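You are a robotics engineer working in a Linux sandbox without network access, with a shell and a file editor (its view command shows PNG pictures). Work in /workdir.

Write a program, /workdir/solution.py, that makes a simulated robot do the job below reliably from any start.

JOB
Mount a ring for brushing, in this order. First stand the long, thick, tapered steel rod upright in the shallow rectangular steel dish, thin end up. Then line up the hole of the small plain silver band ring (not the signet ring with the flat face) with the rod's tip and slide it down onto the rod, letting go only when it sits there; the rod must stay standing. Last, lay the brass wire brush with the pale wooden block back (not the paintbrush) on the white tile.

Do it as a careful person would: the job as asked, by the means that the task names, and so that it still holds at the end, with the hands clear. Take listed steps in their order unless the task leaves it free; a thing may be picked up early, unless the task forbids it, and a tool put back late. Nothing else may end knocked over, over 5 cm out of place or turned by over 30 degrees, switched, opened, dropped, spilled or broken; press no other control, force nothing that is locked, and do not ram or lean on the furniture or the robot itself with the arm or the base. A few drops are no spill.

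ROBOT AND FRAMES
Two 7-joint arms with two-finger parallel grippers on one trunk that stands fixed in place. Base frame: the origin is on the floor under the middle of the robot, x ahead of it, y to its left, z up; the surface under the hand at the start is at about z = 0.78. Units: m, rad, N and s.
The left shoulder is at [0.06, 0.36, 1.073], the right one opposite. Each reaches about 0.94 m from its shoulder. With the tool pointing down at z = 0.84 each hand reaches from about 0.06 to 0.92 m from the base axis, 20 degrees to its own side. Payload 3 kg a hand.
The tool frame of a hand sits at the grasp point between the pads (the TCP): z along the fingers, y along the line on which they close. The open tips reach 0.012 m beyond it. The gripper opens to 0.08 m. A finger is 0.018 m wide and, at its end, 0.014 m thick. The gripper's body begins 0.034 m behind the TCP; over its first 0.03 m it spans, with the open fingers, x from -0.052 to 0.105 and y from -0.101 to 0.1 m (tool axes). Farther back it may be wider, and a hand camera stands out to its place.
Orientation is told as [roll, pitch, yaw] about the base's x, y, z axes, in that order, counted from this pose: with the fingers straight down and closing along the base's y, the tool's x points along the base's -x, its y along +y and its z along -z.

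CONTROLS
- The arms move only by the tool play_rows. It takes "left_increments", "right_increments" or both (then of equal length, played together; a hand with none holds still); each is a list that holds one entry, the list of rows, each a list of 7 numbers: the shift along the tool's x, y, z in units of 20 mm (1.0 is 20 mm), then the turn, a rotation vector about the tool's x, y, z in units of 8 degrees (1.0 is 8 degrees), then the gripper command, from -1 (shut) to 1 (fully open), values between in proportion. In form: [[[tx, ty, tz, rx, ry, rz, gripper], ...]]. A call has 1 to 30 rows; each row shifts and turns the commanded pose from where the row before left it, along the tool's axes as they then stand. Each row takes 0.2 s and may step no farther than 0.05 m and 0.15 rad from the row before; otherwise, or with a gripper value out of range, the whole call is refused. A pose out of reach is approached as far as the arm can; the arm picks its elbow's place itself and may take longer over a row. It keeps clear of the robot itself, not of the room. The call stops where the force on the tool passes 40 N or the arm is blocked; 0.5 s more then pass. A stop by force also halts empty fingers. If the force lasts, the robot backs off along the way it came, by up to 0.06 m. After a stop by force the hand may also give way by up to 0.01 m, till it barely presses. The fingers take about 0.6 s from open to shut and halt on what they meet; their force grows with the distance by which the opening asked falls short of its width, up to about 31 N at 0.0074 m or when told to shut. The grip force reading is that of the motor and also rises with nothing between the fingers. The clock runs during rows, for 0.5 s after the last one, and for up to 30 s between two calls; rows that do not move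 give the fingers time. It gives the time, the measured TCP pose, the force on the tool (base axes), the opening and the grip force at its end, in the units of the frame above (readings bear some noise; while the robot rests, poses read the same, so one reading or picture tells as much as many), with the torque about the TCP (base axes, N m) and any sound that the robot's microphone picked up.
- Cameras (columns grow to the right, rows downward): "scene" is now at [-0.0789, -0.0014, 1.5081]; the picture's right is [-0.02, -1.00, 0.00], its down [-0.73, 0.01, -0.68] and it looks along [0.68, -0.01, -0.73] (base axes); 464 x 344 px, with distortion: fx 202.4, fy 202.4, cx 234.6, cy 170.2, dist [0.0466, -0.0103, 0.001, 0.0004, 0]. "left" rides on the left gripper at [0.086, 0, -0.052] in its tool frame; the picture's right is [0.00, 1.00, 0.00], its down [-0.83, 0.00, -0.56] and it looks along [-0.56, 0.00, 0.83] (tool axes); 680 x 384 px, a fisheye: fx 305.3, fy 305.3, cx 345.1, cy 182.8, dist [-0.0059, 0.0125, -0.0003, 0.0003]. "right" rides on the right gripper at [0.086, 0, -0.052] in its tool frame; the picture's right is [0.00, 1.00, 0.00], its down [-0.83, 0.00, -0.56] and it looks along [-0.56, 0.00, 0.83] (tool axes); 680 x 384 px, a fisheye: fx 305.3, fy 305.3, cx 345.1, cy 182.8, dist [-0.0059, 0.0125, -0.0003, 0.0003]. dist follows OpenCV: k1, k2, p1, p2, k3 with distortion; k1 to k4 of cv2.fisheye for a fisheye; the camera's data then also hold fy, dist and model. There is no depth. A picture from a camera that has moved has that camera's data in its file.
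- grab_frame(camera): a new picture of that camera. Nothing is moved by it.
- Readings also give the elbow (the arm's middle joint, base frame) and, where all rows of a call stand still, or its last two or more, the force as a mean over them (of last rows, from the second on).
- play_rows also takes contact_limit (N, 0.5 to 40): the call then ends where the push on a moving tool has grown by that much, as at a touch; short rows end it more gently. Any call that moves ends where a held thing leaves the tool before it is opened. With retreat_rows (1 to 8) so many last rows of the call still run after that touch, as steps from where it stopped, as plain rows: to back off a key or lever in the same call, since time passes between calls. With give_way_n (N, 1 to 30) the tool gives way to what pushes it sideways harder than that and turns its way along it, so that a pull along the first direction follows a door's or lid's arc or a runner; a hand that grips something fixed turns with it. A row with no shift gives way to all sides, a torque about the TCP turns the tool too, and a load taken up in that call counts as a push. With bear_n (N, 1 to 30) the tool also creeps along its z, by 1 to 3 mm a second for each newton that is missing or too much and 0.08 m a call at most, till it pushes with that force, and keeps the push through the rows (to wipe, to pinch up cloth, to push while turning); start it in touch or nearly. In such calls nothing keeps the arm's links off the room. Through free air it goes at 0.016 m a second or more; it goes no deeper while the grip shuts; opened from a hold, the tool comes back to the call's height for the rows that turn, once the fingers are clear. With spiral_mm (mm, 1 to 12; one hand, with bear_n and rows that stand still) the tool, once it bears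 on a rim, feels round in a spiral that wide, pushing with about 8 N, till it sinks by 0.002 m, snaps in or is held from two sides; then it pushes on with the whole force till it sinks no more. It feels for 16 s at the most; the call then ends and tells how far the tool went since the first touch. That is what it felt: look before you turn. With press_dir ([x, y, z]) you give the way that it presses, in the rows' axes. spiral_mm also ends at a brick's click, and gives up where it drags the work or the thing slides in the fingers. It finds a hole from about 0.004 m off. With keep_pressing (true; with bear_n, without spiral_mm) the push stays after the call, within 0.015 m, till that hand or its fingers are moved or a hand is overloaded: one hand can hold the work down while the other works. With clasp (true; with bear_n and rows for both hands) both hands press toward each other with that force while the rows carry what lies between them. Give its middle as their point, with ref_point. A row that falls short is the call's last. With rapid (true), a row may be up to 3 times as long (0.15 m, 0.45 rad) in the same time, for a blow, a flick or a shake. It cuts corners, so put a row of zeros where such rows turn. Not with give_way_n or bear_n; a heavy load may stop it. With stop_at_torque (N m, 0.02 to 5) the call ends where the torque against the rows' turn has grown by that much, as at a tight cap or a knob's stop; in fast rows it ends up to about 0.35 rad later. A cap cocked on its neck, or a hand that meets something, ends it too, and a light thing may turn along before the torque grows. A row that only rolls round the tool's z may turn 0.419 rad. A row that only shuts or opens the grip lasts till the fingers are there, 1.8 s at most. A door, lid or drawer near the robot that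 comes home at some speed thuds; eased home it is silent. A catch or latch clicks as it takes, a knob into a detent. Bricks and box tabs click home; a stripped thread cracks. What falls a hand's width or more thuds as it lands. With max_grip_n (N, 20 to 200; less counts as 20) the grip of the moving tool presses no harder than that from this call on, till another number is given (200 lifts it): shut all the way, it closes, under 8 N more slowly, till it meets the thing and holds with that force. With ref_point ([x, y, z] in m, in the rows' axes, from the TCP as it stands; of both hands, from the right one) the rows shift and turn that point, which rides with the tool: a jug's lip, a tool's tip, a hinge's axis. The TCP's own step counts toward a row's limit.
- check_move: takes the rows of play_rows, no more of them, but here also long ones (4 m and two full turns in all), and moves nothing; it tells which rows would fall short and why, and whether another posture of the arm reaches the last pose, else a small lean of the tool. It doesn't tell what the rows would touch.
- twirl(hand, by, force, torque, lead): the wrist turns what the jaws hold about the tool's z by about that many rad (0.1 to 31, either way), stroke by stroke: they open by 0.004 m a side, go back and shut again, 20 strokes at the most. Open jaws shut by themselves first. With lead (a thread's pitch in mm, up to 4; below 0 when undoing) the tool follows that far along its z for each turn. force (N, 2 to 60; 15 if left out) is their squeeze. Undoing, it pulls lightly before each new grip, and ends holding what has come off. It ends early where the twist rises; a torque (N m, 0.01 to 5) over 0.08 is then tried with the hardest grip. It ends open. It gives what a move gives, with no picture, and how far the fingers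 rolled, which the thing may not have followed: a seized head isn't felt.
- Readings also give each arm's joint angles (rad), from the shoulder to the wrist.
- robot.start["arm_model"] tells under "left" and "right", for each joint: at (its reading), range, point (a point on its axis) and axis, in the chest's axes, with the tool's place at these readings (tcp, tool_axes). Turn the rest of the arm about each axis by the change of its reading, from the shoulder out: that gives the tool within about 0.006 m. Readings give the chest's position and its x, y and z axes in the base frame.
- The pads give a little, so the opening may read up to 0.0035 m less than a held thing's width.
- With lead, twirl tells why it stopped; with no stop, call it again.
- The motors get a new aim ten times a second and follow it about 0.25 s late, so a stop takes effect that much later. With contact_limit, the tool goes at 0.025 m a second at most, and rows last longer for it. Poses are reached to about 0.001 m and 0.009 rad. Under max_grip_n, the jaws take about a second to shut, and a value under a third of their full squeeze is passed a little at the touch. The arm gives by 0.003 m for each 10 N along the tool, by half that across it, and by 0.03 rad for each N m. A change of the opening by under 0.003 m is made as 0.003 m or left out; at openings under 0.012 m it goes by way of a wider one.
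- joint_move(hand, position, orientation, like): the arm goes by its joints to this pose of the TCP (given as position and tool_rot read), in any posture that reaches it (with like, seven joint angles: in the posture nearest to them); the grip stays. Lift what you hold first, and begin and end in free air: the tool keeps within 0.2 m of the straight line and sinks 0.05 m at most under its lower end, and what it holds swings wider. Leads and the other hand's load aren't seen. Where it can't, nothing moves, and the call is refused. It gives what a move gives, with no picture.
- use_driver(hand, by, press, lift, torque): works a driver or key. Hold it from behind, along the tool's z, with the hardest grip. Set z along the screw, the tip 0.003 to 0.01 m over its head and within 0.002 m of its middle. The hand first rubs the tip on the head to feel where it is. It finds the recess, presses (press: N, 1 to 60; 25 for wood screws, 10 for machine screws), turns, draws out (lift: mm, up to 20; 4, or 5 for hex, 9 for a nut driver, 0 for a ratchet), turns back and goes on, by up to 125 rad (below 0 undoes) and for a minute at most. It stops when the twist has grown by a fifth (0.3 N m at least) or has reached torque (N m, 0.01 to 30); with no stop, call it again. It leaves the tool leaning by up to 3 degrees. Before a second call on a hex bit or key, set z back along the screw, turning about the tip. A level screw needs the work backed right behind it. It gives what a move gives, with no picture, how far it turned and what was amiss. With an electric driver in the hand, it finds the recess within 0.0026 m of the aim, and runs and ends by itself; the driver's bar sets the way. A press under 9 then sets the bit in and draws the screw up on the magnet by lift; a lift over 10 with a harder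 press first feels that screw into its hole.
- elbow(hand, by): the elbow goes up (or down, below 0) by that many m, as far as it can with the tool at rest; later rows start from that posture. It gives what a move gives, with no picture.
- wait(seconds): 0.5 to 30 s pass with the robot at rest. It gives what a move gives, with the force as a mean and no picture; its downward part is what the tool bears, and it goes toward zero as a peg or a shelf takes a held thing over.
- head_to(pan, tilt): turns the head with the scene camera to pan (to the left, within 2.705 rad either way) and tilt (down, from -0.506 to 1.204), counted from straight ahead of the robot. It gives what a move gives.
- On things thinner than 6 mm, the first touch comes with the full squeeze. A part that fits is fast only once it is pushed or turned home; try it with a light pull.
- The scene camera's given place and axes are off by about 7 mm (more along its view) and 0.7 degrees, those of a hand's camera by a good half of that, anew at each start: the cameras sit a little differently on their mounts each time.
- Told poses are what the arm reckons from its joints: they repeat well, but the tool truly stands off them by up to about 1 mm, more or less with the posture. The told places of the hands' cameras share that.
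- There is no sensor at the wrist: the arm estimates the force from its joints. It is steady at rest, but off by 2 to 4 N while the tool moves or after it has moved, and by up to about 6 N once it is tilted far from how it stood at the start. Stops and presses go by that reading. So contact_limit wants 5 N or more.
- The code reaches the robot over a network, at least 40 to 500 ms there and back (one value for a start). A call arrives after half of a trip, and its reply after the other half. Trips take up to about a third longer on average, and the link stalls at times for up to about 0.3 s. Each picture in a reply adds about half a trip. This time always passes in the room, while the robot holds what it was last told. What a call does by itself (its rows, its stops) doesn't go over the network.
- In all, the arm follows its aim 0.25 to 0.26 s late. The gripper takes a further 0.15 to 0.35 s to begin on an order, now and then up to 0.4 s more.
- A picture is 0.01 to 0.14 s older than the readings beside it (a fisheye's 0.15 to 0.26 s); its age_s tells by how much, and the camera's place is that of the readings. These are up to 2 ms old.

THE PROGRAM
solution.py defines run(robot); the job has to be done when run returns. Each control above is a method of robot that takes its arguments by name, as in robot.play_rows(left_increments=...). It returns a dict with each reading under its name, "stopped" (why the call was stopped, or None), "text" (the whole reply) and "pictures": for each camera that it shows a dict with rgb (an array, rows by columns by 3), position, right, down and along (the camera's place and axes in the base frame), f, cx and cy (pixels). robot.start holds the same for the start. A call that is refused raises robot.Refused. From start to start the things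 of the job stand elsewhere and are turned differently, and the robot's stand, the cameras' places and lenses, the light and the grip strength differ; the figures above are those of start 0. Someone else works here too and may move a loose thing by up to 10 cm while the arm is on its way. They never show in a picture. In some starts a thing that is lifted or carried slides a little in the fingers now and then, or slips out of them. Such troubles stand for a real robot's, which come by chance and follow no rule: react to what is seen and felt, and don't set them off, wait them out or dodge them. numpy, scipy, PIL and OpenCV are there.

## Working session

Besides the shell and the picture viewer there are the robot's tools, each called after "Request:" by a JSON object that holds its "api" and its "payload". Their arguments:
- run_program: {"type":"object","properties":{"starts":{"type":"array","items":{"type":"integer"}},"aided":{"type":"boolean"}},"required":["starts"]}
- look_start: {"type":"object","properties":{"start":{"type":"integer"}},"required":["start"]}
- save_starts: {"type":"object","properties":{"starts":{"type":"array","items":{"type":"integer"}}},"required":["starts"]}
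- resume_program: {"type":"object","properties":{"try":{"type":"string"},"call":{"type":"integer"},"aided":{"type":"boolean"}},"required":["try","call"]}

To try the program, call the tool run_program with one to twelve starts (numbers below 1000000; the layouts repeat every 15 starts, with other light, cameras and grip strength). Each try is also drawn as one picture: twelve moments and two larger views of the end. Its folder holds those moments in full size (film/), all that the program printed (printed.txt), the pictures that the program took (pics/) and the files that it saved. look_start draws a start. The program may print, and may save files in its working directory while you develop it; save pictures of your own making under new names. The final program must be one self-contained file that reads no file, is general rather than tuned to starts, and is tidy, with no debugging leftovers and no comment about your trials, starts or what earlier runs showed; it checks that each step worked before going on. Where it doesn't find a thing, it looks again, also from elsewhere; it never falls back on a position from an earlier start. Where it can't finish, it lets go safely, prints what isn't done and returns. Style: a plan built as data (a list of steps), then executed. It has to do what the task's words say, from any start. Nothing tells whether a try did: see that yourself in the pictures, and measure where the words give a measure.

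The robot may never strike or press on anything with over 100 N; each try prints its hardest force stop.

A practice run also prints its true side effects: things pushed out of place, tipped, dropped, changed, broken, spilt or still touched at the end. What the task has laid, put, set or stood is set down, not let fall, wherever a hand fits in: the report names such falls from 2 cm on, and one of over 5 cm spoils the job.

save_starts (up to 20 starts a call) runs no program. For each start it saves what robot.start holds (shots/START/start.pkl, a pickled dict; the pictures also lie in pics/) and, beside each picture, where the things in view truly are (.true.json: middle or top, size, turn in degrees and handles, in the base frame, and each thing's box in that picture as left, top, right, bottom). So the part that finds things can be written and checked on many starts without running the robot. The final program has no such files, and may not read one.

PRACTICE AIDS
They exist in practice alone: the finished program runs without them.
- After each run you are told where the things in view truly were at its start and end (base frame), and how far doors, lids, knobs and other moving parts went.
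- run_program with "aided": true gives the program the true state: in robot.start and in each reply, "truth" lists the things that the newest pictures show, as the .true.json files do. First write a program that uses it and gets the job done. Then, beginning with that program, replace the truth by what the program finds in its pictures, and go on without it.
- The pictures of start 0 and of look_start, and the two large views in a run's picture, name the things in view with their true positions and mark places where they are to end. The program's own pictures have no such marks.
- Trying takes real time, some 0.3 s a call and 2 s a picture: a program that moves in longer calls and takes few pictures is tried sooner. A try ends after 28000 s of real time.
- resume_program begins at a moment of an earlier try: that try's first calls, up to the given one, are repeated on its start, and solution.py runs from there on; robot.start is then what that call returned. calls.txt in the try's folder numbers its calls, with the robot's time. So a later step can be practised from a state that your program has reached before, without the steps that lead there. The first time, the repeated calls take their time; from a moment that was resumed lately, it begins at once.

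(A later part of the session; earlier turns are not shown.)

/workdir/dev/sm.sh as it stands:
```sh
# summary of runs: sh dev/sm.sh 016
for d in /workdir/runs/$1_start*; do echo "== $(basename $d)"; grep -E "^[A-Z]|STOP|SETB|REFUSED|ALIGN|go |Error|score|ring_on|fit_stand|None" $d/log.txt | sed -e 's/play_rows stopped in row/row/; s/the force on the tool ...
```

Request:
{"api": "run_program", "payload": {"starts": [75,76,77,83], "aided": true}}

```text
start 75: the program ran to its end; ended at 443 s after 280 calls; force stops 0; side effects: none; picture: runs/026_start75/film.png
truly, at the start (base frame, m): ring mandrel middle [0.669, 0.069, 0.789], turned -118.0 degrees; done dish top [0.664, -0.157, 0.784], turned 144.0 degrees; plain band ring middle [0.401, 0.166, 0.786], turned 73.0 degrees; brass wire brush middle [0.241, -0.224, 0.798], turned -165.0 degrees; white tile top [0.295, 0.143, 0.786], turned -94.0 degrees; polishing mop middle [0.52, 0.283, 0.888], turned to -0.0 degrees (shut 0.0, open 360.0); bench polisher middle [0.52, 0.42, 0.859], turned -90.0 degrees; fine emery stick middle [0.454, 0.199, 0.783], turned -89.0 degrees; polisher switch middle [0.456, 0.385, 0.809], turned to 13.0 degrees (shut 13.0, open -13.0); steel dish middle [0.664, -0.157, 0.789], turned 144.0 degrees; coarse emery stick middle [0.428, 0.199, 0.783], turned -93.0 degrees; square needle file middle [0.489, -0.254, 0.783], turned -92.0 degrees; round needle file middle [0.467, -0.246, 0.783], turned -89.0 degrees; flat needle file middle [0.445, -0.238, 0.783], turned -86.0 degrees; pink plastic bowl middle [0.505, -0.015, 0.8], turned -90.0 degrees; borax cake middle [0.505, -0.015, 0.794], turned -90.0 degrees
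truly, at the end (base frame, m): ring mandrel middle [0.664, -0.155, 0.894], turned 62.0 degrees; done dish top [0.664, -0.157, 0.784], turned 144.0 degrees; plain band ring middle [0.664, -0.155, 0.979], turned -65.0 degrees; brass wire brush middle [0.241, -0.224, 0.798], turned -165.0 degrees; white tile top [0.295, 0.143, 0.786], turned -94.0 degrees; bath lid middle [0.469, -0.79, 0.908], turned to -0.0 degrees (shut 0.0, open 105.0); steel bench block middle [0.365, -0.53, 0.79], turned -82.0 degrees; scale tare button middle [0.439, -0.615, 0.799], slid to -0.0 (shut 0.0, open 0.002); bench polisher middle [0.52, 0.42, 0.859], turned -90.0 degrees; ultrasonic bath middle [0.47, -0.79, 0.842], turned -90.0 degrees; soldering brick middle [0.281, -0.364, 0.798], turned -90.0 degrees; scale middle [0.525, -0.56, 0.789], turned -90.0 degrees; bath switch middle [0.41, -0.84, 0.816], turned to 13.0 degrees (shut 13.0, open -13.0); rouge bar middle [0.37, 0.37, 0.791], turned -75.0 degrees; polisher switch middle [0.456, 0.385, 0.809], turned to 13.0 degrees (shut 13.0, open -13.0); round-nose pliers middle [0.47, -0.423, 0.784], turned 6.0 degrees
truly, parts that move: polishing mop turns from 0 (shut) to 360 (open) degrees: -0 at the start, -0 to -0 on the way, -0 at the end; polisher switch turns from 13 (shut) to -13 (open) degrees: 13 at the start, 13 to 13 on the way, 13 at the end; flat-nose pliers handle turns from 0 (shut) to 28 (open) degrees: 0 at the start, 0 to 0 on the way, 0 at the end; round-nose pliers handle turns from 0 (shut) to 28 (open) degrees: 0 at the start, 0 to 0 on the way, 0 at the end; scale tare button slides from 0 (shut) to 2 (open) mm: -0 at the start, -0 to -0 on the way, -0 at the end; tweezers arm turns from 0 (shut) to 4 (open)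 degrees: 0 at the start, 0 to 0 on the way, 0 at the end; bath lid turns from 0 (shut) to 105 (open) degrees: -0 at the start, -0 to -0 on the way, -0 at the end; catch drawer slides from 0 (shut) to 270 (open) mm: 0 at the start, 0 to 0 on the way, 0 at the end
Dropped ring [0.4003 0.1653 0.8516] ([0.392, 0.12, 0.788], 90, 84.0)
Could not slide the ring onto the rod: practice drop
END clock 442.6

start 76: the program ran to its end; ended at 405 s after 282 calls; force stops 0; side effects: none; picture: runs/026_start76/film.png
truly, at the start (base frame, m): ring mandrel middle [0.635, 0.089, 0.79], turned 87.0 degrees; done dish top [0.648, -0.292, 0.784], turned -45.0 degrees; brass wire brush middle [0.241, -0.224, 0.798], turned -165.0 degrees; white tile top [0.295, 0.143, 0.786], turned -94.0 degrees; polishing mop middle [0.52, 0.283, 0.888], turned to -0.0 degrees (shut 0.0, open 360.0); steel dish middle [0.648, -0.292, 0.789], turned -45.0 degrees; bench polisher middle [0.52, 0.42, 0.859], turned -90.0 degrees; fine emery stick middle [0.454, 0.199, 0.783], turned -89.0 degrees; coarse emery stick middle [0.428, 0.199, 0.783], turned -93.0 degrees; square needle file middle [0.489, -0.254, 0.783], turned -92.0 degrees; polisher switch middle [0.456, 0.385, 0.809], turned to 13.0 degrees (shut 13.0, open -13.0); round needle file middle [0.467, -0.246, 0.783], turned -89.0 degrees; pink plastic bowl middle [0.505, -0.015, 0.8], turned -90.0 degrees; borax cake middle [0.505, -0.015, 0.794], turned -90.0 degrees; flat needle file middle [0.445, -0.238, 0.783], turned -86.0 degrees; round-nose pliers handle middle [0.464, -0.411, 0.783], turned to 0.0 degrees (shut 0.0, open 28.0)
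truly, at the end (base frame, m): ring mandrel middle [0.645, -0.288, 0.894], turned -24.0 degrees; done dish top [0.648, -0.292, 0.784], turned -45.0 degrees; plain band ring middle [0.645, -0.288, 0.978], turned 156.0 degrees; brass wire brush middle [0.241, -0.224, 0.798], turned -165.0 degrees; white tile top [0.295, 0.143, 0.786], turned -94.0 degrees; bath lid middle [0.469, -0.79, 0.908], turned to -0.0 degrees (shut 0.0, open 105.0); steel bench block middle [0.365, -0.53, 0.79], turned -82.0 degrees; scale tare button middle [0.439, -0.615, 0.799], slid to -0.0 (shut 0.0, open 0.002); bench polisher middle [0.52, 0.42, 0.859], turned -90.0 degrees; ultrasonic bath middle [0.47, -0.79, 0.842], turned -90.0 degrees; bench polisher plug middle [0.62, 0.637, 0.885], turned 0.0 degrees; soldering brick middle [0.281, -0.364, 0.798], turned -90.0 degrees; scale middle [0.525, -0.56, 0.789], turned -90.0 degrees; bath switch middle [0.41, -0.84, 0.816], turned to 13.0 degrees (shut 13.0, open -13.0); rouge bar middle [0.37, 0.37, 0.791], turned -75.0 degrees; round-nose pliers middle [0.47, -0.423, 0.784], turned 6.0 degrees
truly, parts that move: polishing mop turns from 0 (shut) to 360 (open) degrees: -0 at the start, -0 to -0 on the way, -0 at the end; polisher switch turns from 13 (shut) to -13 (open) degrees: 13 at the start, 13 to 13 on the way, 13 at the end; round-nose pliers handle turns from 0 (shut) to 28 (open) degrees: 0 at the start, 0 to 0 on the way, 0 at the end; flat-nose pliers handle turns from 0 (shut) to 28 (open) degrees: 0 at the start, 0 to 0 on the way, 0 at the end; catch drawer slides from 0 (shut) to 270 (open) mm: 0 at the start, 0 to 0 on the way, 0 at the end; scale tare button slides from 0 (shut) to 2 (open) mm: -0 at the start, -0 to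 -0 on the way, -0 at the end; tweezers arm turns from 0 (shut) to 4 (open) degrees: 0 at the start, 0 to 0 on the way, 0 at the end; bath lid turns from 0 (shut) to 105 (open) degrees: -0 at the start, -0 to -0 on the way, -0 at the end
Dropped ring [0.3216 0.093  0.8515] ([0.328, 0.087, 0.788], 90, 16.0)
Could not slide the ring onto the rod: practice drop
END clock 405.2

start 77: the program ran to its end; ended at 589 s after 460 calls; force stops 0; side effects: none; picture: runs/026_start77/film.png
truly, at the start (base frame, m): ring mandrel middle [0.613, 0.072, 0.79], turned 4.0 degrees; done dish top [0.604, -0.184, 0.784], turned -122.0 degrees; plain band ring middle [0.472, 0.065, 0.786], turned -5.0 degrees; brass wire brush middle [0.24, -0.211, 0.798], turned 11.0 degrees; white tile top [0.295, 0.143, 0.786], turned -94.0 degrees; polishing mop middle [0.52, 0.283, 0.888], turned to -0.0 degrees (shut 0.0, open 360.0); bench polisher middle [0.52, 0.42, 0.859], turned -90.0 degrees; polisher switch middle [0.456, 0.385, 0.809], turned to 13.0 degrees (shut 13.0, open -13.0); square needle file middle [0.489, -0.254, 0.783], turned -92.0 degrees; round needle file middle [0.467, -0.246, 0.783], turned -89.0 degrees; flat needle file middle [0.445, -0.238, 0.783], turned -86.0 degrees; fine emery stick middle [0.454, 0.199, 0.783], turned -89.0 degrees; steel dish middle [0.604, -0.184, 0.789], turned -122.0 degrees; coarse emery stick middle [0.428, 0.199, 0.783], turned -93.0 degrees; flat-nose pliers middle [0.35, -0.228, 0.784], turned 9.0 degrees; flat-nose pliers handle middle [0.35, -0.217, 0.783], turned to 0.0 degrees (shut 0.0, open 28.0)
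truly, at the end (base frame, m): ring mandrel middle [0.605, -0.185, 0.894], turned 150.0 degrees; done dish top [0.604, -0.184, 0.784], turned -122.0 degrees; plain band ring middle [0.605, -0.185, 0.978], turned -166.0 degrees; brass wire brush middle [0.24, -0.211, 0.798], turned 11.0 degrees; white tile top [0.295, 0.143, 0.786], turned -94.0 degrees; bath lid middle [0.469, -0.79, 0.908], turned to -0.0 degrees (shut 0.0, open 105.0); steel bench block middle [0.365, -0.53, 0.79], turned -82.0 degrees; scale tare button middle [0.439, -0.615, 0.799], slid to -0.0 (shut 0.0, open 0.002); bench polisher middle [0.52, 0.42, 0.859], turned -90.0 degrees; ultrasonic bath middle [0.47, -0.79, 0.842], turned -90.0 degrees; bench polisher plug middle [0.62, 0.637, 0.885], turned 0.0 degrees; soldering brick middle [0.281, -0.364, 0.798], turned -90.0 degrees; scale middle [0.525, -0.56, 0.789], turned -90.0 degrees; bath switch middle [0.41, -0.84, 0.816], turned to 13.0 degrees (shut 13.0, open -13.0); rouge bar middle [0.37, 0.37, 0.791], turned -75.0 degrees; round-nose pliers middle [0.47, -0.423, 0.784], turned 6.0 degrees
truly, parts that move: polishing mop turns from 0 (shut) to 360 (open) degrees: -0 at the start, -0 to -0 on the way, -0 at the end; polisher switch turns from 13 (shut) to -13 (open) degrees: 13 at the start, 13 to 13 on the way, 13 at the end; flat-nose pliers handle turns from 0 (shut) to 28 (open) degrees: 0 at the start, 0 to 0 on the way, 0 at the end; round-nose pliers handle turns from 0 (shut) to 28 (open) degrees: 0 at the start, 0 to 0 on the way, 0 at the end; tweezers arm turns from 0 (shut) to 4 (open) degrees: 0 at the start, 0 to 0 on the way, 0 at the end; scale tare button slides from 0 (shut) to 2 (open) mm: -0 at the start, -0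 to -0 on the way, -0 at the end; bath lid turns from 0 (shut) to 105 (open) degrees: -0 at the start, -0 to -0 on the way, -0 at the end; catch drawer slides from 0 (shut) to 270 (open) mm: 0 at the start, 0 to 0 on the way, 0 at the end
Dropped ring [0.4718 0.0636 0.8516] ([0.471, 0.066, 0.788], 90, 19.0)
Could not slide the ring onto the rod: practice drop
Could not slide the ring onto the rod: the ring is not to be seen
Could not slide the ring onto the rod: the ring is not to be seen
END clock 589.0

start 83: the program ran to its end; ended at 607 s after 431 calls; force stops 0; side effects: none; picture: runs/026_start83/film.png
truly, at the start (base frame, m): ring mandrel middle [0.66, -0.092, 0.789], turned 121.0 degrees; done dish top [0.654, -0.308, 0.784], turned -139.0 degrees; plain band ring middle [0.229, 0.219, 0.786], turned 80.0 degrees; brass wire brush middle [0.251, -0.221, 0.798], turned -175.0 degrees; white tile top [0.295, 0.143, 0.786], turned -94.0 degrees; polishing mop middle [0.52, 0.283, 0.888], turned to -0.0 degrees (shut 0.0, open 360.0); round-nose pliers handle middle [0.464, -0.411, 0.783], turned to 0.0 degrees (shut 0.0, open 28.0); round-nose pliers middle [0.471, -0.423, 0.784], turned 6.0 degrees; square needle file middle [0.489, -0.254, 0.783], turned -92.0 degrees; fine emery stick middle [0.454, 0.2, 0.783], turned -89.0 degrees; round needle file middle [0.467, -0.246, 0.783], turned -89.0 degrees; bench polisher middle [0.52, 0.42, 0.859], turned -90.0 degrees; steel dish middle [0.654, -0.308, 0.789], turned -139.0 degrees; coarse emery stick middle [0.428, 0.2, 0.783], turned -93.0 degrees; flat needle file middle [0.445, -0.238, 0.783], turned -86.0 degrees; polisher switch middle [0.455, 0.385, 0.809], turned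 to 13.0 degrees (shut 13.0, open -13.0)
truly, at the end (base frame, m): ring mandrel middle [0.655, -0.308, 0.894], turned 45.0 degrees; done dish top [0.654, -0.308, 0.784], turned -139.0 degrees; plain band ring middle [0.654, -0.309, 0.979], turned -174.0 degrees; brass wire brush middle [0.251, -0.221, 0.798], turned -175.0 degrees; white tile top [0.295, 0.143, 0.786], turned -94.0 degrees; bath lid middle [0.469, -0.79, 0.908], turned to -0.0 degrees (shut 0.0, open 105.0); steel bench block middle [0.365, -0.53, 0.79], turned -82.0 degrees; scale tare button middle [0.439, -0.615, 0.799], slid to -0.0 (shut 0.0, open 0.002); bench polisher middle [0.52, 0.42, 0.859], turned -90.0 degrees; ultrasonic bath middle [0.47, -0.79, 0.842], turned -90.0 degrees; bench polisher plug middle [0.62, 0.638, 0.885], turned 0.0 degrees; soldering brick middle [0.281, -0.364, 0.798], turned -90.0 degrees; scale middle [0.525, -0.56, 0.789], turned -90.0 degrees; bath switch middle [0.41, -0.84, 0.816], turned to 13.0 degrees (shut 13.0, open -13.0); rouge bar middle [0.37, 0.37, 0.791], turned -75.0 degrees; round-nose pliers middle [0.471, -0.423, 0.784], turned 6.0 degrees
truly, parts that move: polishing mop turns from 0 (shut) to 360 (open) degrees: -0 at the start, -0 to -0 on the way, -0 at the end; round-nose pliers handle turns from 0 (shut) to 28 (open) degrees: 0 at the start, 0 to 0 on the way, 0 at the end; polisher switch turns from 13 (shut) to -13 (open) degrees: 13 at the start, 13 to 13 on the way, 13 at the end; flat-nose pliers handle turns from 0 (shut) to 28 (open) degrees: 0 at the start, 0 to 0 on the way, 0 at the end; scale tare button slides from 0 (shut) to 2 (open) mm: -0 at the start, -0 to -0 on the way, -0 at the end; tweezers arm turns from 0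 (shut) to 4 (open) degrees: 0 at the start, 0 to 0 on the way, 0 at the end; bath lid turns from 0 (shut) to 105 (open) degrees: -0 at the start, -0 to -0 on the way, -0 at the end; catch drawer slides from 0 (shut) to 270 (open) mm: 0 at the start, 0 to 0 on the way, 0 at the end
Could not stand the rod in the dish: the rod does not stay upright in the fingers
Could not slide the ring onto the rod: the hand fell short of its aim
END clock 607.3
```

```bash
cd /workdir; grep -E "ALIGN|fallen|fit_held_ring|Could|Dropped|locate ring|locate raised|locate tipped" runs/026_start7[567]/log.txt | cut -c10-170; grep -vE "jm |home|locate (tile|dish)" runs/026_start83/log.txt | cut -c1-330 | head -62 | sed 's/the force on the tool changed by as much as was asked; the/touch/' | cut -c1-260
```

```text
start75/log.txt:   locate ring -> Found([0.4006 0.1647 0.792 ] yaw-2.5 s1.10) 1.2s
start75/log.txt:   locate ring -> Found([0.4005 0.1649 0.792 ] yaw37.7 s1.09) 0.0s
start75/log.txt:   locate ring -> Found([0.3999 0.1654 0.792 ] yaw-0.7 s0.86) 0.0s
start75/log.txt:Dropped ring [0.4003 0.1653 0.8516] ([0.392, 0.12, 0.788], 90, 84.0)
start75/log.txt:Could not slide the ring onto the rod: practice drop
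start75/log.txt:   locate ring -> None 1.0s
start75/log.txt:   find_fallen_ring  -> Found([0.3909 0.1181 0.792 ] yaw-5.9 s1.08) 2.7s
start75/log.txt:   fit_held_ring  -> Placement([3.3339 0.6276 7.1223] [ 0.9387  0.0013 -0.3447]) 0.8s
start75/log.txt:  ALIGN [ 1. -1.] tilt 1 resid [-0.0533  0.3313 -0.4632]
start76/log.txt:   locate ring -> Found([0.3228 0.0924 0.792 ] yaw-10.3 s0.93) 1.2s
start76/log.txt:   locate ring -> Found([0.3227 0.0927 0.792 ] yaw53.9 s1.33) 0.0s
start76/log.txt:   locate ring -> Found([0.3224 0.0929 0.792 ] yaw26.3 s1.18) 0.0s
start76/log.txt:Dropped ring [0.3216 0.093  0.8515] ([0.328, 0.087, 0.788], 90, 16.0)
start76/log.txt:Could not slide the ring onto the rod: practice drop
start76/log.txt:   locate ring -> None 1.1s
start76/log.txt:   find_fallen_ring  -> Found([0.3288 0.0885 0.792 ] yaw107.1 s1.21) 2.9s
start76/log.txt:   fit_held_ring  -> Placement([ 1.8176 -0.0066  5.9337] [ 0.929  -0.0041 -0.37  ]) 0.8s
start76/log.txt:  ALIGN [1. 0.] tilt 177 resid [ 0.3262  0.0786 -0.479 ]
start77/log.txt:   locate ring -> Found([0.4722 0.0658 0.792 ] yaw4.2 s1.11) 2.5s
start77/log.txt:   locate ring -> Found([0.4725 0.0644 0.792 ] yaw-87.0 s1.23) 0.0s
start77/log.txt:   locate ring -> Found([0.4724 0.0645 0.792 ] yaw35.1 s0.91) 0.0s
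start77/log.txt:Dropped ring [0.4718 0.0636 0.8516] ([0.471, 0.066, 0.788], 90, 19.0)
start77/log.txt:Could not slide the ring onto the rod: practice drop
start77/log.txt:   locate ring -> None 1.1s
start77/log.txt:   find_fallen_ring  -> None 2.5s
start77/log.txt:Could not slide the ring onto the rod: the ring is not to be seen
start77/log.txt:   locate ring -> None 1.0s
start77/log.txt:   find_fallen_ring  -> None 2.6s
start77/log.txt:Could not slide the ring onto the rod: the ring is not to be seen
start77/log.txt:   locate ring -> None 1.1s
start77/log.txt:   find_fallen_ring  -> Found([0.4722 0.0679 0.792 ] yaw111.0 s0.99) 2.6s
start77/log.txt:   fit_held_ring  -> Placement([ 3.407  -0.2252  6.1842] [ 0.9376  0.0008 -0.3478]) 0.8s
start77/log.txt:  ALIGN [-1.  0.] tilt 179 resid [-0.1236 -0.0368 -0.185 ]
   calibrate  -> True 7.3s
   fit_lying_rod  -> (Placement([662.3735 -97.1484 789.8174] [-0.461   0.8866 -0.0375]), 0.416) 1.4s
   fit_lying_rod  -> (Placement([656.5106 -88.7131 789.8174] [ 0.5038 -0.863  -0.0375]), 0.567) 1.4s
   fit_lying_rod  -> (Placement([ 719.6701 -294.9798  789.8174] [ 0.7582  0.6509 -0.0375]), 0.231) 1.4s
   fit_lying_rod  -> (Placement([ 726.7215 -288.8501  789.8174] [-0.7204 -0.6925 -0.0375]), 0.280) 1.3s
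   find_lying_rod  -> Placement([656.5106 -88.7131 789.8174] [ 0.5038 -0.863  -0.0375]) 11.2s
   locate ring -> Found([0.2297 0.2172 0.792 ] yaw85.6 s0.93) 1.2s
   find_tile  -> Found([0.299  0.1456 0.786 ] yaw3.5 s1.00) 0.5s
   go Route(right m-0.31 d[0.2 0. ] az120 q[ 0.23  0.52  0.18  1.76  0.14  0.9  -1.81]) clock 92.9
  look 18 call 95 take_lying_rod [ 0.657  -0.0896  0.9147] w 0.0799 {'rod': ([0.66, -0.092, 0.789], 9, 121.0)}
  look 19 call 99 take_lying_rod [ 0.657  -0.0896  0.8294] w 0.0343 {'rod': ([0.66, -0.092, 0.789], 9, 121.0)}
   fit_lying_rod  -> (Placement([656.5105 -88.7132 789.8174] [ 0.5095 -0.8597 -0.0375]), 0.381) 0.2s
   go Route(right m-0.54 d5.59 az140 q[ 0.03  0.81  0.18  1.51 -0.01  0.93 -2.28]) clock 137.3
  look 20 call 110 tip_up_rod [ 0.6944 -0.1878  0.9063] w 0.0198 {'rod': ([0.699, -0.191, 0.906], 57, 141.0)}
     score 0.71 [ 0.0016  0.0019 -0.006   0.005 ]
   fit_held_rod  -> Placement([1.5323 1.5714 5.894 ] [ 0.9876  0.0066 -0.1568]) 0.2s
  STOP call 112 play_rows stopped in row 18 (right hand): touch [([0.6489, -0.3042, 0.8943], [1.4, -1.6, -3.2], 0.0195)]
  look 21 call 114 stand_rod [ 0.6491 -0.3042  0.8945] w 0.0195 {'rod': ([0.653, -0.307, 0.894], 90, -110.0)}
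     score 0.47 [ 0.0054  0.0014 -0.1504 -0.0068]
   fit_held_rod  -> Placement([-1.8426  1.1328  9.8244] [ 0.9999 -0.0052 -0.0131]) 0.2s
  STOP call 117 play_rows stopped in row 20 (right hand): touch [([0.646, -0.3006, 0.8935], [0.0, 0.7, -4.0], 0.0195)]
  look 22 call 119 stand_rod [ 0.6462 -0.3006  0.8937] w 0.0195 {'rod': ([0.65, -0.304, 0.894], 98, -40.0)}
     score 0.48 [ 0.0049  0.0015 -0.1044 -0.0011]
   fit_held_rod  -> Placement([-1.9053  1.1778  9.5404] [ 0.9983  0.0005 -0.0591]) 0.2s
  STOP call 122 play_rows stopped in row 20 (right hand): touch [([0.6467, -0.3026, 0.8939], [0.9, -0.2, -3.5], 0.0195)]
  look 23 call 124 stand_rod [ 0.6469 -0.3026  0.8942] w 0.0195 {'rod': ([0.651, -0.306, 0.895], 96, -41.0)}
     score 0.71 [0.0023 0.0018 0.002  0.0059]
   fit_held_rod  -> Placement([-2.3044  1.4115  7.2103] [ 0.9863  0.0075 -0.1648]) 0.2s
  STOP call 127 play_rows stopped in row 20 (right hand): touch [([0.6484, -0.3034, 0.8941], [2.1, -0.2, -3.4], 0.0195)]
  look 24 call 129 stand_rod [ 0.6485 -0.3034  0.8944] w 0.0195 {'rod': ([0.652, -0.306, 0.894], 90, -148.0)}
     score 0.49 [ 0.0049  0.0015 -0.1172 -0.0018]
   fit_held_rod  -> Placement([-1.9078  1.1822  9.5022] [ 0.9989 -0.0002 -0.0463]) 0.2s
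Could not stand the rod in the dish: the rod does not stay upright in the fingers
   go Route(right m-0.25 dNone az120 q[ 0.44  0.61 -0.06  1.76  0.32  0.81 -1.94]) clock 180.5
  STOP call 138 play_rows stopped in row 30 (right hand): touch [([0.6577, -0.0901, 0.7941], [-0.3, -0.2, -3.9], 0.0195)]
   fit_standing_rod  -> ([ 0.6336 -0.0587  1.0048], 0.181) 1.9s
   find_standing_rod  -> None 2.2s
   fit_lying_rod  -> (Placement([659.767  -95.9136 789.8174] [-0.4559  0.8892 -0.0375]), 0.435) 0.7s
   fit_lying_rod  -> (Placement([654.178  -86.8928 789.8174] [ 0.51   -0.8594 -0.0375]), 0.565) 0.6s
   fit_lying_rod  -> (Placement([ 720.3916 -297.2996  789.8174] [ 0.7758  0.6299 -0.0375]), 0.230) 0.6s
   fit_lying_rod  -> (Placement([ 727.9993 -293.0131  789.8174] [-0.7561 -0.6534 -0.0375]), 0.257) 0.6s
   find_lying_rod  -> Placement([654.178  -86.8928 789.8174] [ 0.51   -0.8594 -0.0375]) 5.9s
   locate ring -> Found([0.2298 0.2172 0.792 ] yaw-19.8 s0.99) 1.2s
   go Route(right m-0.31 d[0.2 0. ] az121 q[ 0.23  0.52  0.18  1.77  0.14  0.9  -1.81]) clock 300.3
  look 43 call 236 take_lying_rod [ 0.6547 -0.088   0.9146] w 0.0795 {'rod': ([0.658, -0.09, 0.79], 9, 121.0)}
  look 44 call 240 take_lying_rod [ 0.655  -0.088   0.8299] w 0.0337 {'rod': ([0.658, -0.09, 0.79], 9, 121.0)}
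   fit_lying_rod  -> (Placement([653.8619 -87.0803 789.8174] [ 0.5097 -0.8595 -0.0375]), 0.371) 0.2s
   go Route(right m-0.59 d5.76 az150 q[-0.35  0.93  0.7   1.54 -0.53  1.01 -2.14]) clock 340.4
  look 45 call 251 tip_up_rod [ 0.6723 -0.1817  0.9059] w 0.0195 {'rod': ([0.68, -0.186, 0.901], 58, 151.0)}
     score 0.72 [ 0.0044  0.0017 -0.0036  0.0009]
   fit_held_rod  -> Placement([-1.87    1.8543  9.8195] [ 0.9871  0.0018 -0.1603]) 0.2s
  STOP call 253 play_rows stopped in row 21 (right hand): touch [([0.6459, -0.3024, 0.8932], [0.5, 0.1, -2.6], 0.0195)]
  look 46 call 255 stand_rod [ 0.6461 -0.3025  0.8934] w 0.0195 {'rod': ([0.655, -0.307, 0.894], 91, -58.0)}
     score 0.79 [ 0.004   0.0014 -0.0078  0.0053]
   fit_held_rod  -> Placement([-1.9236  1.5912  9.4963] [ 0.9877  0.0062 -0.156 ]) 0.2s
  look 47 call 260 stand_rod [ 0.5678 -0.2574  0.893 ] w 0.0703 {'rod': ([0.655, -0.308, 0.894], 90, 13.0)}
  look 48 call 263 stand_rod [ 0.5406 -0.2422  0.9922] w 0.0703 {'rod': ([0.655, -0.308, 0.894], 90, 13.0)}
   fit_standing_rod  -> ([ 0.6542 -0.3102  1.0029], 0.865) 0.2s
   go Route(right m-1.03 d0.78 az170 q[0.87 0.59 0.25 1.84 0.68 1.11 0.85]) clock 369.7
  look 49 call 272 take_ring [0.2297 0.2173 0.8464] w 0.0261 {'ring': ([0.229, 0.219, 0.786], 0, 80.0)}
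   locate ring -> Found([0.2287 0.2182 0.792 ] yaw9.4 s1.31) 0.0s
  look 50 call 275 take_ring [0.2285 0.2182 0.817 ] w 0.0261 {'ring': ([0.229, 0.219, 0.786], 0, 80.0)}
```

```bash
cd /workdir; ls; wc -l src/*.py; cat dev/build.sh; cat src/e_fit.py
```

```text
dev
pics
runs
shots
solution.py
src
start0
tr.py
  109 src/a_head.py
  135 src/b_view.py
   75 src/c_height.py
  196 src/d_find.py
  188 src/e_fit.py
  150 src/f_arm.py
  110 src/g_hand.py
  462 src/h_job.py
 1425 total
cd /workdir; cat src/*.py > solution.py; [ "$1" = final ] || cat dev/tail.py >> solution.py; python3 -c "import solution"; wc -l solution.py


# ---------------------------------------------------------------- measuring the rod and the ring in space

def dot(a, b):
    return (a * b).sum(-1, keepdims=True)


def brightness_across(view, points, outward, offsets):
    """The picture's brightness some pixels outward from each point of an outline, and which points are in sight."""
    pixels = view.project(points)
    normal = unit(view.project(points + 2e-4 * outward) - pixels)
    values = [cv2.remap(view.smooth, np.float32(pixels + offset * normal), None, cv2.INTER_LINEAR) for offset in offsets]
    return np.array(values), cv2.remap(view.clear, np.float32(pixels), None, cv2.INTER_LINEAR)


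def outline_strength(view, points, outward, run, scale):
    """For each run of points along an outline: how surely a body ends there, and how much of the run is in sight."""
    values, seen = brightness_across(view, points, outward, scale * np.array([-1.0, 1.0, 3.0, 5.0]))
    runs = (len(points), -1, run)
    steps = ((values[1::2] - values[::2]) * seen).reshape(2, *runs).mean(-1)
    sure = steps ** 2 / (steps ** 2 + 0.12 ** 2)
    return sure[0] - 0.5 * sure[1], seen.reshape(runs).mean(-1)


def rod_outline(view, base, axis, span):
    """The two sides and the two ends of the rod as a view sees them, for many guesses of its base and axis."""
    base, axis = base[:, None], axis[:, None]
    along = np.linspace(*span, 56)[:, None]
    radius = np.interp(along, *ROD_PROFILE)
    sight = base - view.position
    away = sight - axis * dot(sight, axis)
    sine = np.minimum(radius / np.linalg.norm(away, axis=-1, keepdims=True), 0.9)
    away = unit(away)
    side = np.cross(axis, away)
    outward = [way * side * np.sqrt(1 - sine ** 2) - away * sine for way in (1, -1)]
    points = [base + along * axis + radius * out for out in outward]
    arc = np.linspace(-0.9, 0.9, 8)[:, None]
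    for end, way in ((0.0, -1), (ROD_LENGTH, 1)):
        radial = side * np.sin(arc) - away * np.cos(arc) * np.sign(way * (dot(sight, axis) + end))
        points.append(base + end * axis + np.interp(end, *ROD_PROFILE) * radial)
        outward.append(radial + way * axis * np.cos(arc))
    return np.concatenate(points, 1), np.concatenate(outward, 1)


def rod_score(views, base, axis, span=(0.0, ROD_LENGTH), scale=1.0):
    """How well the rod's outline fits the views, for many guesses of its base and axis."""
    shares = np.append(np.ones(28), np.repeat([2.0 * (span[0] == 0), 2.0 * (span[1] == ROD_LENGTH)], 2))
    total, weights = 0.0, 0.0
    for view in views:
        strength, seen = outline_strength(view, *rod_outline(view, base, axis, span), 4, scale)
        total, weights = total + (strength * seen) @ shares, weights + seen.mean(0) @ shares
    return total / (weights + 2.0)


def fit_lying_rod(views, guess, spread):
    """Fits the rod's outline near a guess. The spread is how far that may be off lengthwise, sideways, in height, in slope and in turn."""
    ways = frame(UP, guess.axis).T

    def moved(x):
        rod = guess.moved(x[..., :3] @ ways, x[..., 3:] @ ways[1:])
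        resting = TABLE + (ROD_PROFILE[1] - np.subtract(ROD_PROFILE[0], ROD_BALANCE) * rod.axis[..., 2:]).max(-1)
        rod.point[..., 2] = np.maximum(rod.point[..., 2], resting)
        return rod

    def score(x):
        rod = moved(x)
        return rod_score(views, rod.point - ROD_BALANCE * rod.axis, rod.axis)

    best, value = search(score, np.zeros(5), spread)
    return moved(best), value


def find_lying_rod(views, terrain):
    """The rod's point of balance and its axis, toward the thin end. It lies flat on the table or, failing that, propped on something."""
    for shape, spread in ((ROD, [0.02, 0.004, 0, 0, 0.05]), (PROPPED_ROD, [0.03, 0.006, 0.02, 0.18, 0.06])):
        fits = []
        for guess in candidates(shape, views, WORK_AREA, terrain, 2):
            near = sorted(views, key=lambda view: np.linalg.norm(view.position - guess.place))[:8]
            for way in (1, -1):
                flat = Placement(np.append(guess.place[:2], TABLE + ROD.height), unit(way * heading(guess.yaw) - ROD_TAPER * UP))
                rod, score = fit_lying_rod(near, flat, spread)
                fits.append(((guess.score + score) / 2, rod))
        score, rod = max(fits, key=lambda fit: fit[0])
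        if score > shape.least_score:
            return rod
    return None


def fit_held_rod(view, held, width):
    """Where the rod lies in the fingers now: lengthwise by its width between them, otherwise by its outline close to the camera."""
    along, across = (ROD_GRIP_WIDTH - width) / (2 * ROD_TAPER), np.cross(held.axis, (0, 1, 0))
    between_pads = Placement(held.point + (ROD_GRIP_DEPTH * UP - held.point) @ held.axis * held.axis, held.axis)

    def guess(x):
        rod = between_pads.moved(x[..., :1] * across + x[..., 1:2] * (0, 1, 0), x[..., 2:3] * (0, 1, 0) + x[..., 3:] * across)
        return Placement(rod.point - along * rod.axis, rod.axis)

    def score(x):
        point, axis = guess(x).seen_from(view)
        doubt = 0.01 * ((x / [0.003, 0.001, 0.3, 0.02]) ** 2).sum(1) + 0.04 * np.tanh((x[:, 2] / 0.04) ** 2)
        return rod_score([view], point - ROD_BALANCE * axis, axis, (ROD_BALANCE + along, min(ROD_BALANCE + along + 0.085, ROD_LENGTH)), 1.5) - doubt

    best, value = search(score, np.zeros(4), [0.004, 0.001, 0.25, 0.02], 18, 400)
    if value < 0.25:
        raise Setback("the rod does not show in the fingers")
    return guess(best)


def radials(view, centre, axis):
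    """Directions round the axis, from the side that faces the view and back to it."""
    sight = view.position - centre
    near = unit(sight - axis * dot(sight, axis))[:, None]
    angles = np.linspace(0, 2 * np.pi, 48, endpoint=False)[:, None]
    return near * np.cos(angles) + np.cross(axis[:, None], near) * np.sin(angles)


def fit_standing_rod(views, tip, spread, span=(0.0, ROD_LENGTH)):
    """Where the tip of the upright rod is, and how well the rod's outline fits."""
    def outline_fit(x):
        return rod_score(views, x - ROD_LENGTH * UP, np.tile(UP, (len(x), 1)), span)

    def score(x):
        total = outline_fit(x)
        for view in views:
            radial = radials(view, x, UP[None])
            (face, beyond), seen = brightness_across(view, x[:, None] + ROD_PROFILE[1][-1] * radial, radial, (-1.0, 1.0))
            total += (np.tanh((face - beyond) / 0.4) * seen).mean(1) / len(views)
        return total

    best = search(score, tip, [spread, spread, 0.002], 14)[0]
    return best, outline_fit(best[None])[0]


def find_standing_rod(views, near):
    """The tip of the rod, if it stands within a hand's breadth of the place."""
    grid = Grid(around(near, 0.06), 0.004)
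    bases = grid.point(np.indices(grid.shape).reshape(2, -1), TABLE + DISH_FLOOR)
    base = bases[rod_score(views, bases, np.tile(UP, (len(bases), 1)), scale=2.0).argmax()]
    tip, score = fit_standing_rod(views, base + ROD_LENGTH * UP, 0.004)
    return tip if score > 0.45 else None


def rim_brightness(view, centre, axis):
    """For many guesses of the ring's middle and axis: how clearly the near half of its upper rim shows as a bright line."""
    top, radial = (centre + axis * RING_HEIGHT / 2)[:, None], radials(view, centre, axis)[:, range(-14, 15)]
    inside, rim, outside = (view.sample(top + radial * radius, view.smooth)[0] for radius in RING_RIM + np.array([-0.001, 0, 0.001]))
    return (np.tanh((rim - inside) / 0.3) + np.tanh((rim - outside) / 0.3)).mean(1) / 2


def ring_score(view, centre, axis):
    """How well the ring fits: its bright upper rim with both edges, and its lower edges where they show apart from that rim."""
    total, radial = 0.4 * rim_brightness(view, centre, axis), radials(view, centre, axis)
    top, drop = (centre + axis * RING_HEIGHT / 2)[:, None], RING_HEIGHT * axis[:, None]

    def contrast(points, inward):
        (behind, metal), _ = brightness_across(view, points, inward, (-1.5, 1.5))
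        return metal - behind

    for weight, radius, way, arc in ((0.5, RING_BORE, 1, range(-7, 8)), (0.6, RING_OUTSIDE, -1, range(14, 35))):
        total += weight * np.tanh(contrast(top + radius * radial[:, arc], way * radial[:, arc]) / 0.4).mean(1)
    for weight, radius, arc in ((0.3, RING_BORE, range(17, 32)), (0.2, RING_OUTSIDE, range(-8, 9))):
        upper = top + radius * radial[:, arc]
        apart = np.clip(np.linalg.norm(view.project(upper - drop) - view.project(upper), axis=-1) / 2.5 - 1, 0, 1)
        total += weight * (apart * np.tanh(np.abs(contrast(upper - drop, radial[:, arc])) / 0.2)).mean(1)
    return total


def fit_held_ring(views, held, play):
    """Where the ring lies in the fingers now. It counts as tilted, or as shifted along its axis within the play, only on good evidence."""
    def guess(x):
        return held.moved(x[..., :3], x[..., 3:] * (0, 1, 0))

    def score(x):
        slide = x[:, :3] @ held.axis
        doubt = 0.05 * np.tanh((slide / 0.002) ** 2) + 0.1 * (slide / play) ** 4 + 0.08 * np.tanh((x[:, 3] / 0.05) ** 2)
        return sum(ring_score(view, *guess(x).seen_from(view)) for view in views) / len(views) - doubt

    best, value = max((search(score, np.zeros(4), [0.006, 0.002, 0.006, tilt], 18, 400) for tilt in (0.02, 0.4)), key=lambda fit: fit[1])
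    if value < 0.6:
        raise Setback("the ring does not show in the fingers")
    return guess(best)


def ring_on_rod(views, tip):
    """How clearly the ring's rim shows at its seat on the rod."""
    centres = tip - np.arange(RING_SEAT - 0.003, RING_SEAT + 0.003, 0.0004)[:, None] * UP
    return np.mean([rim_brightness(view, centres, UP[None]) for view in views], 0).max()
```

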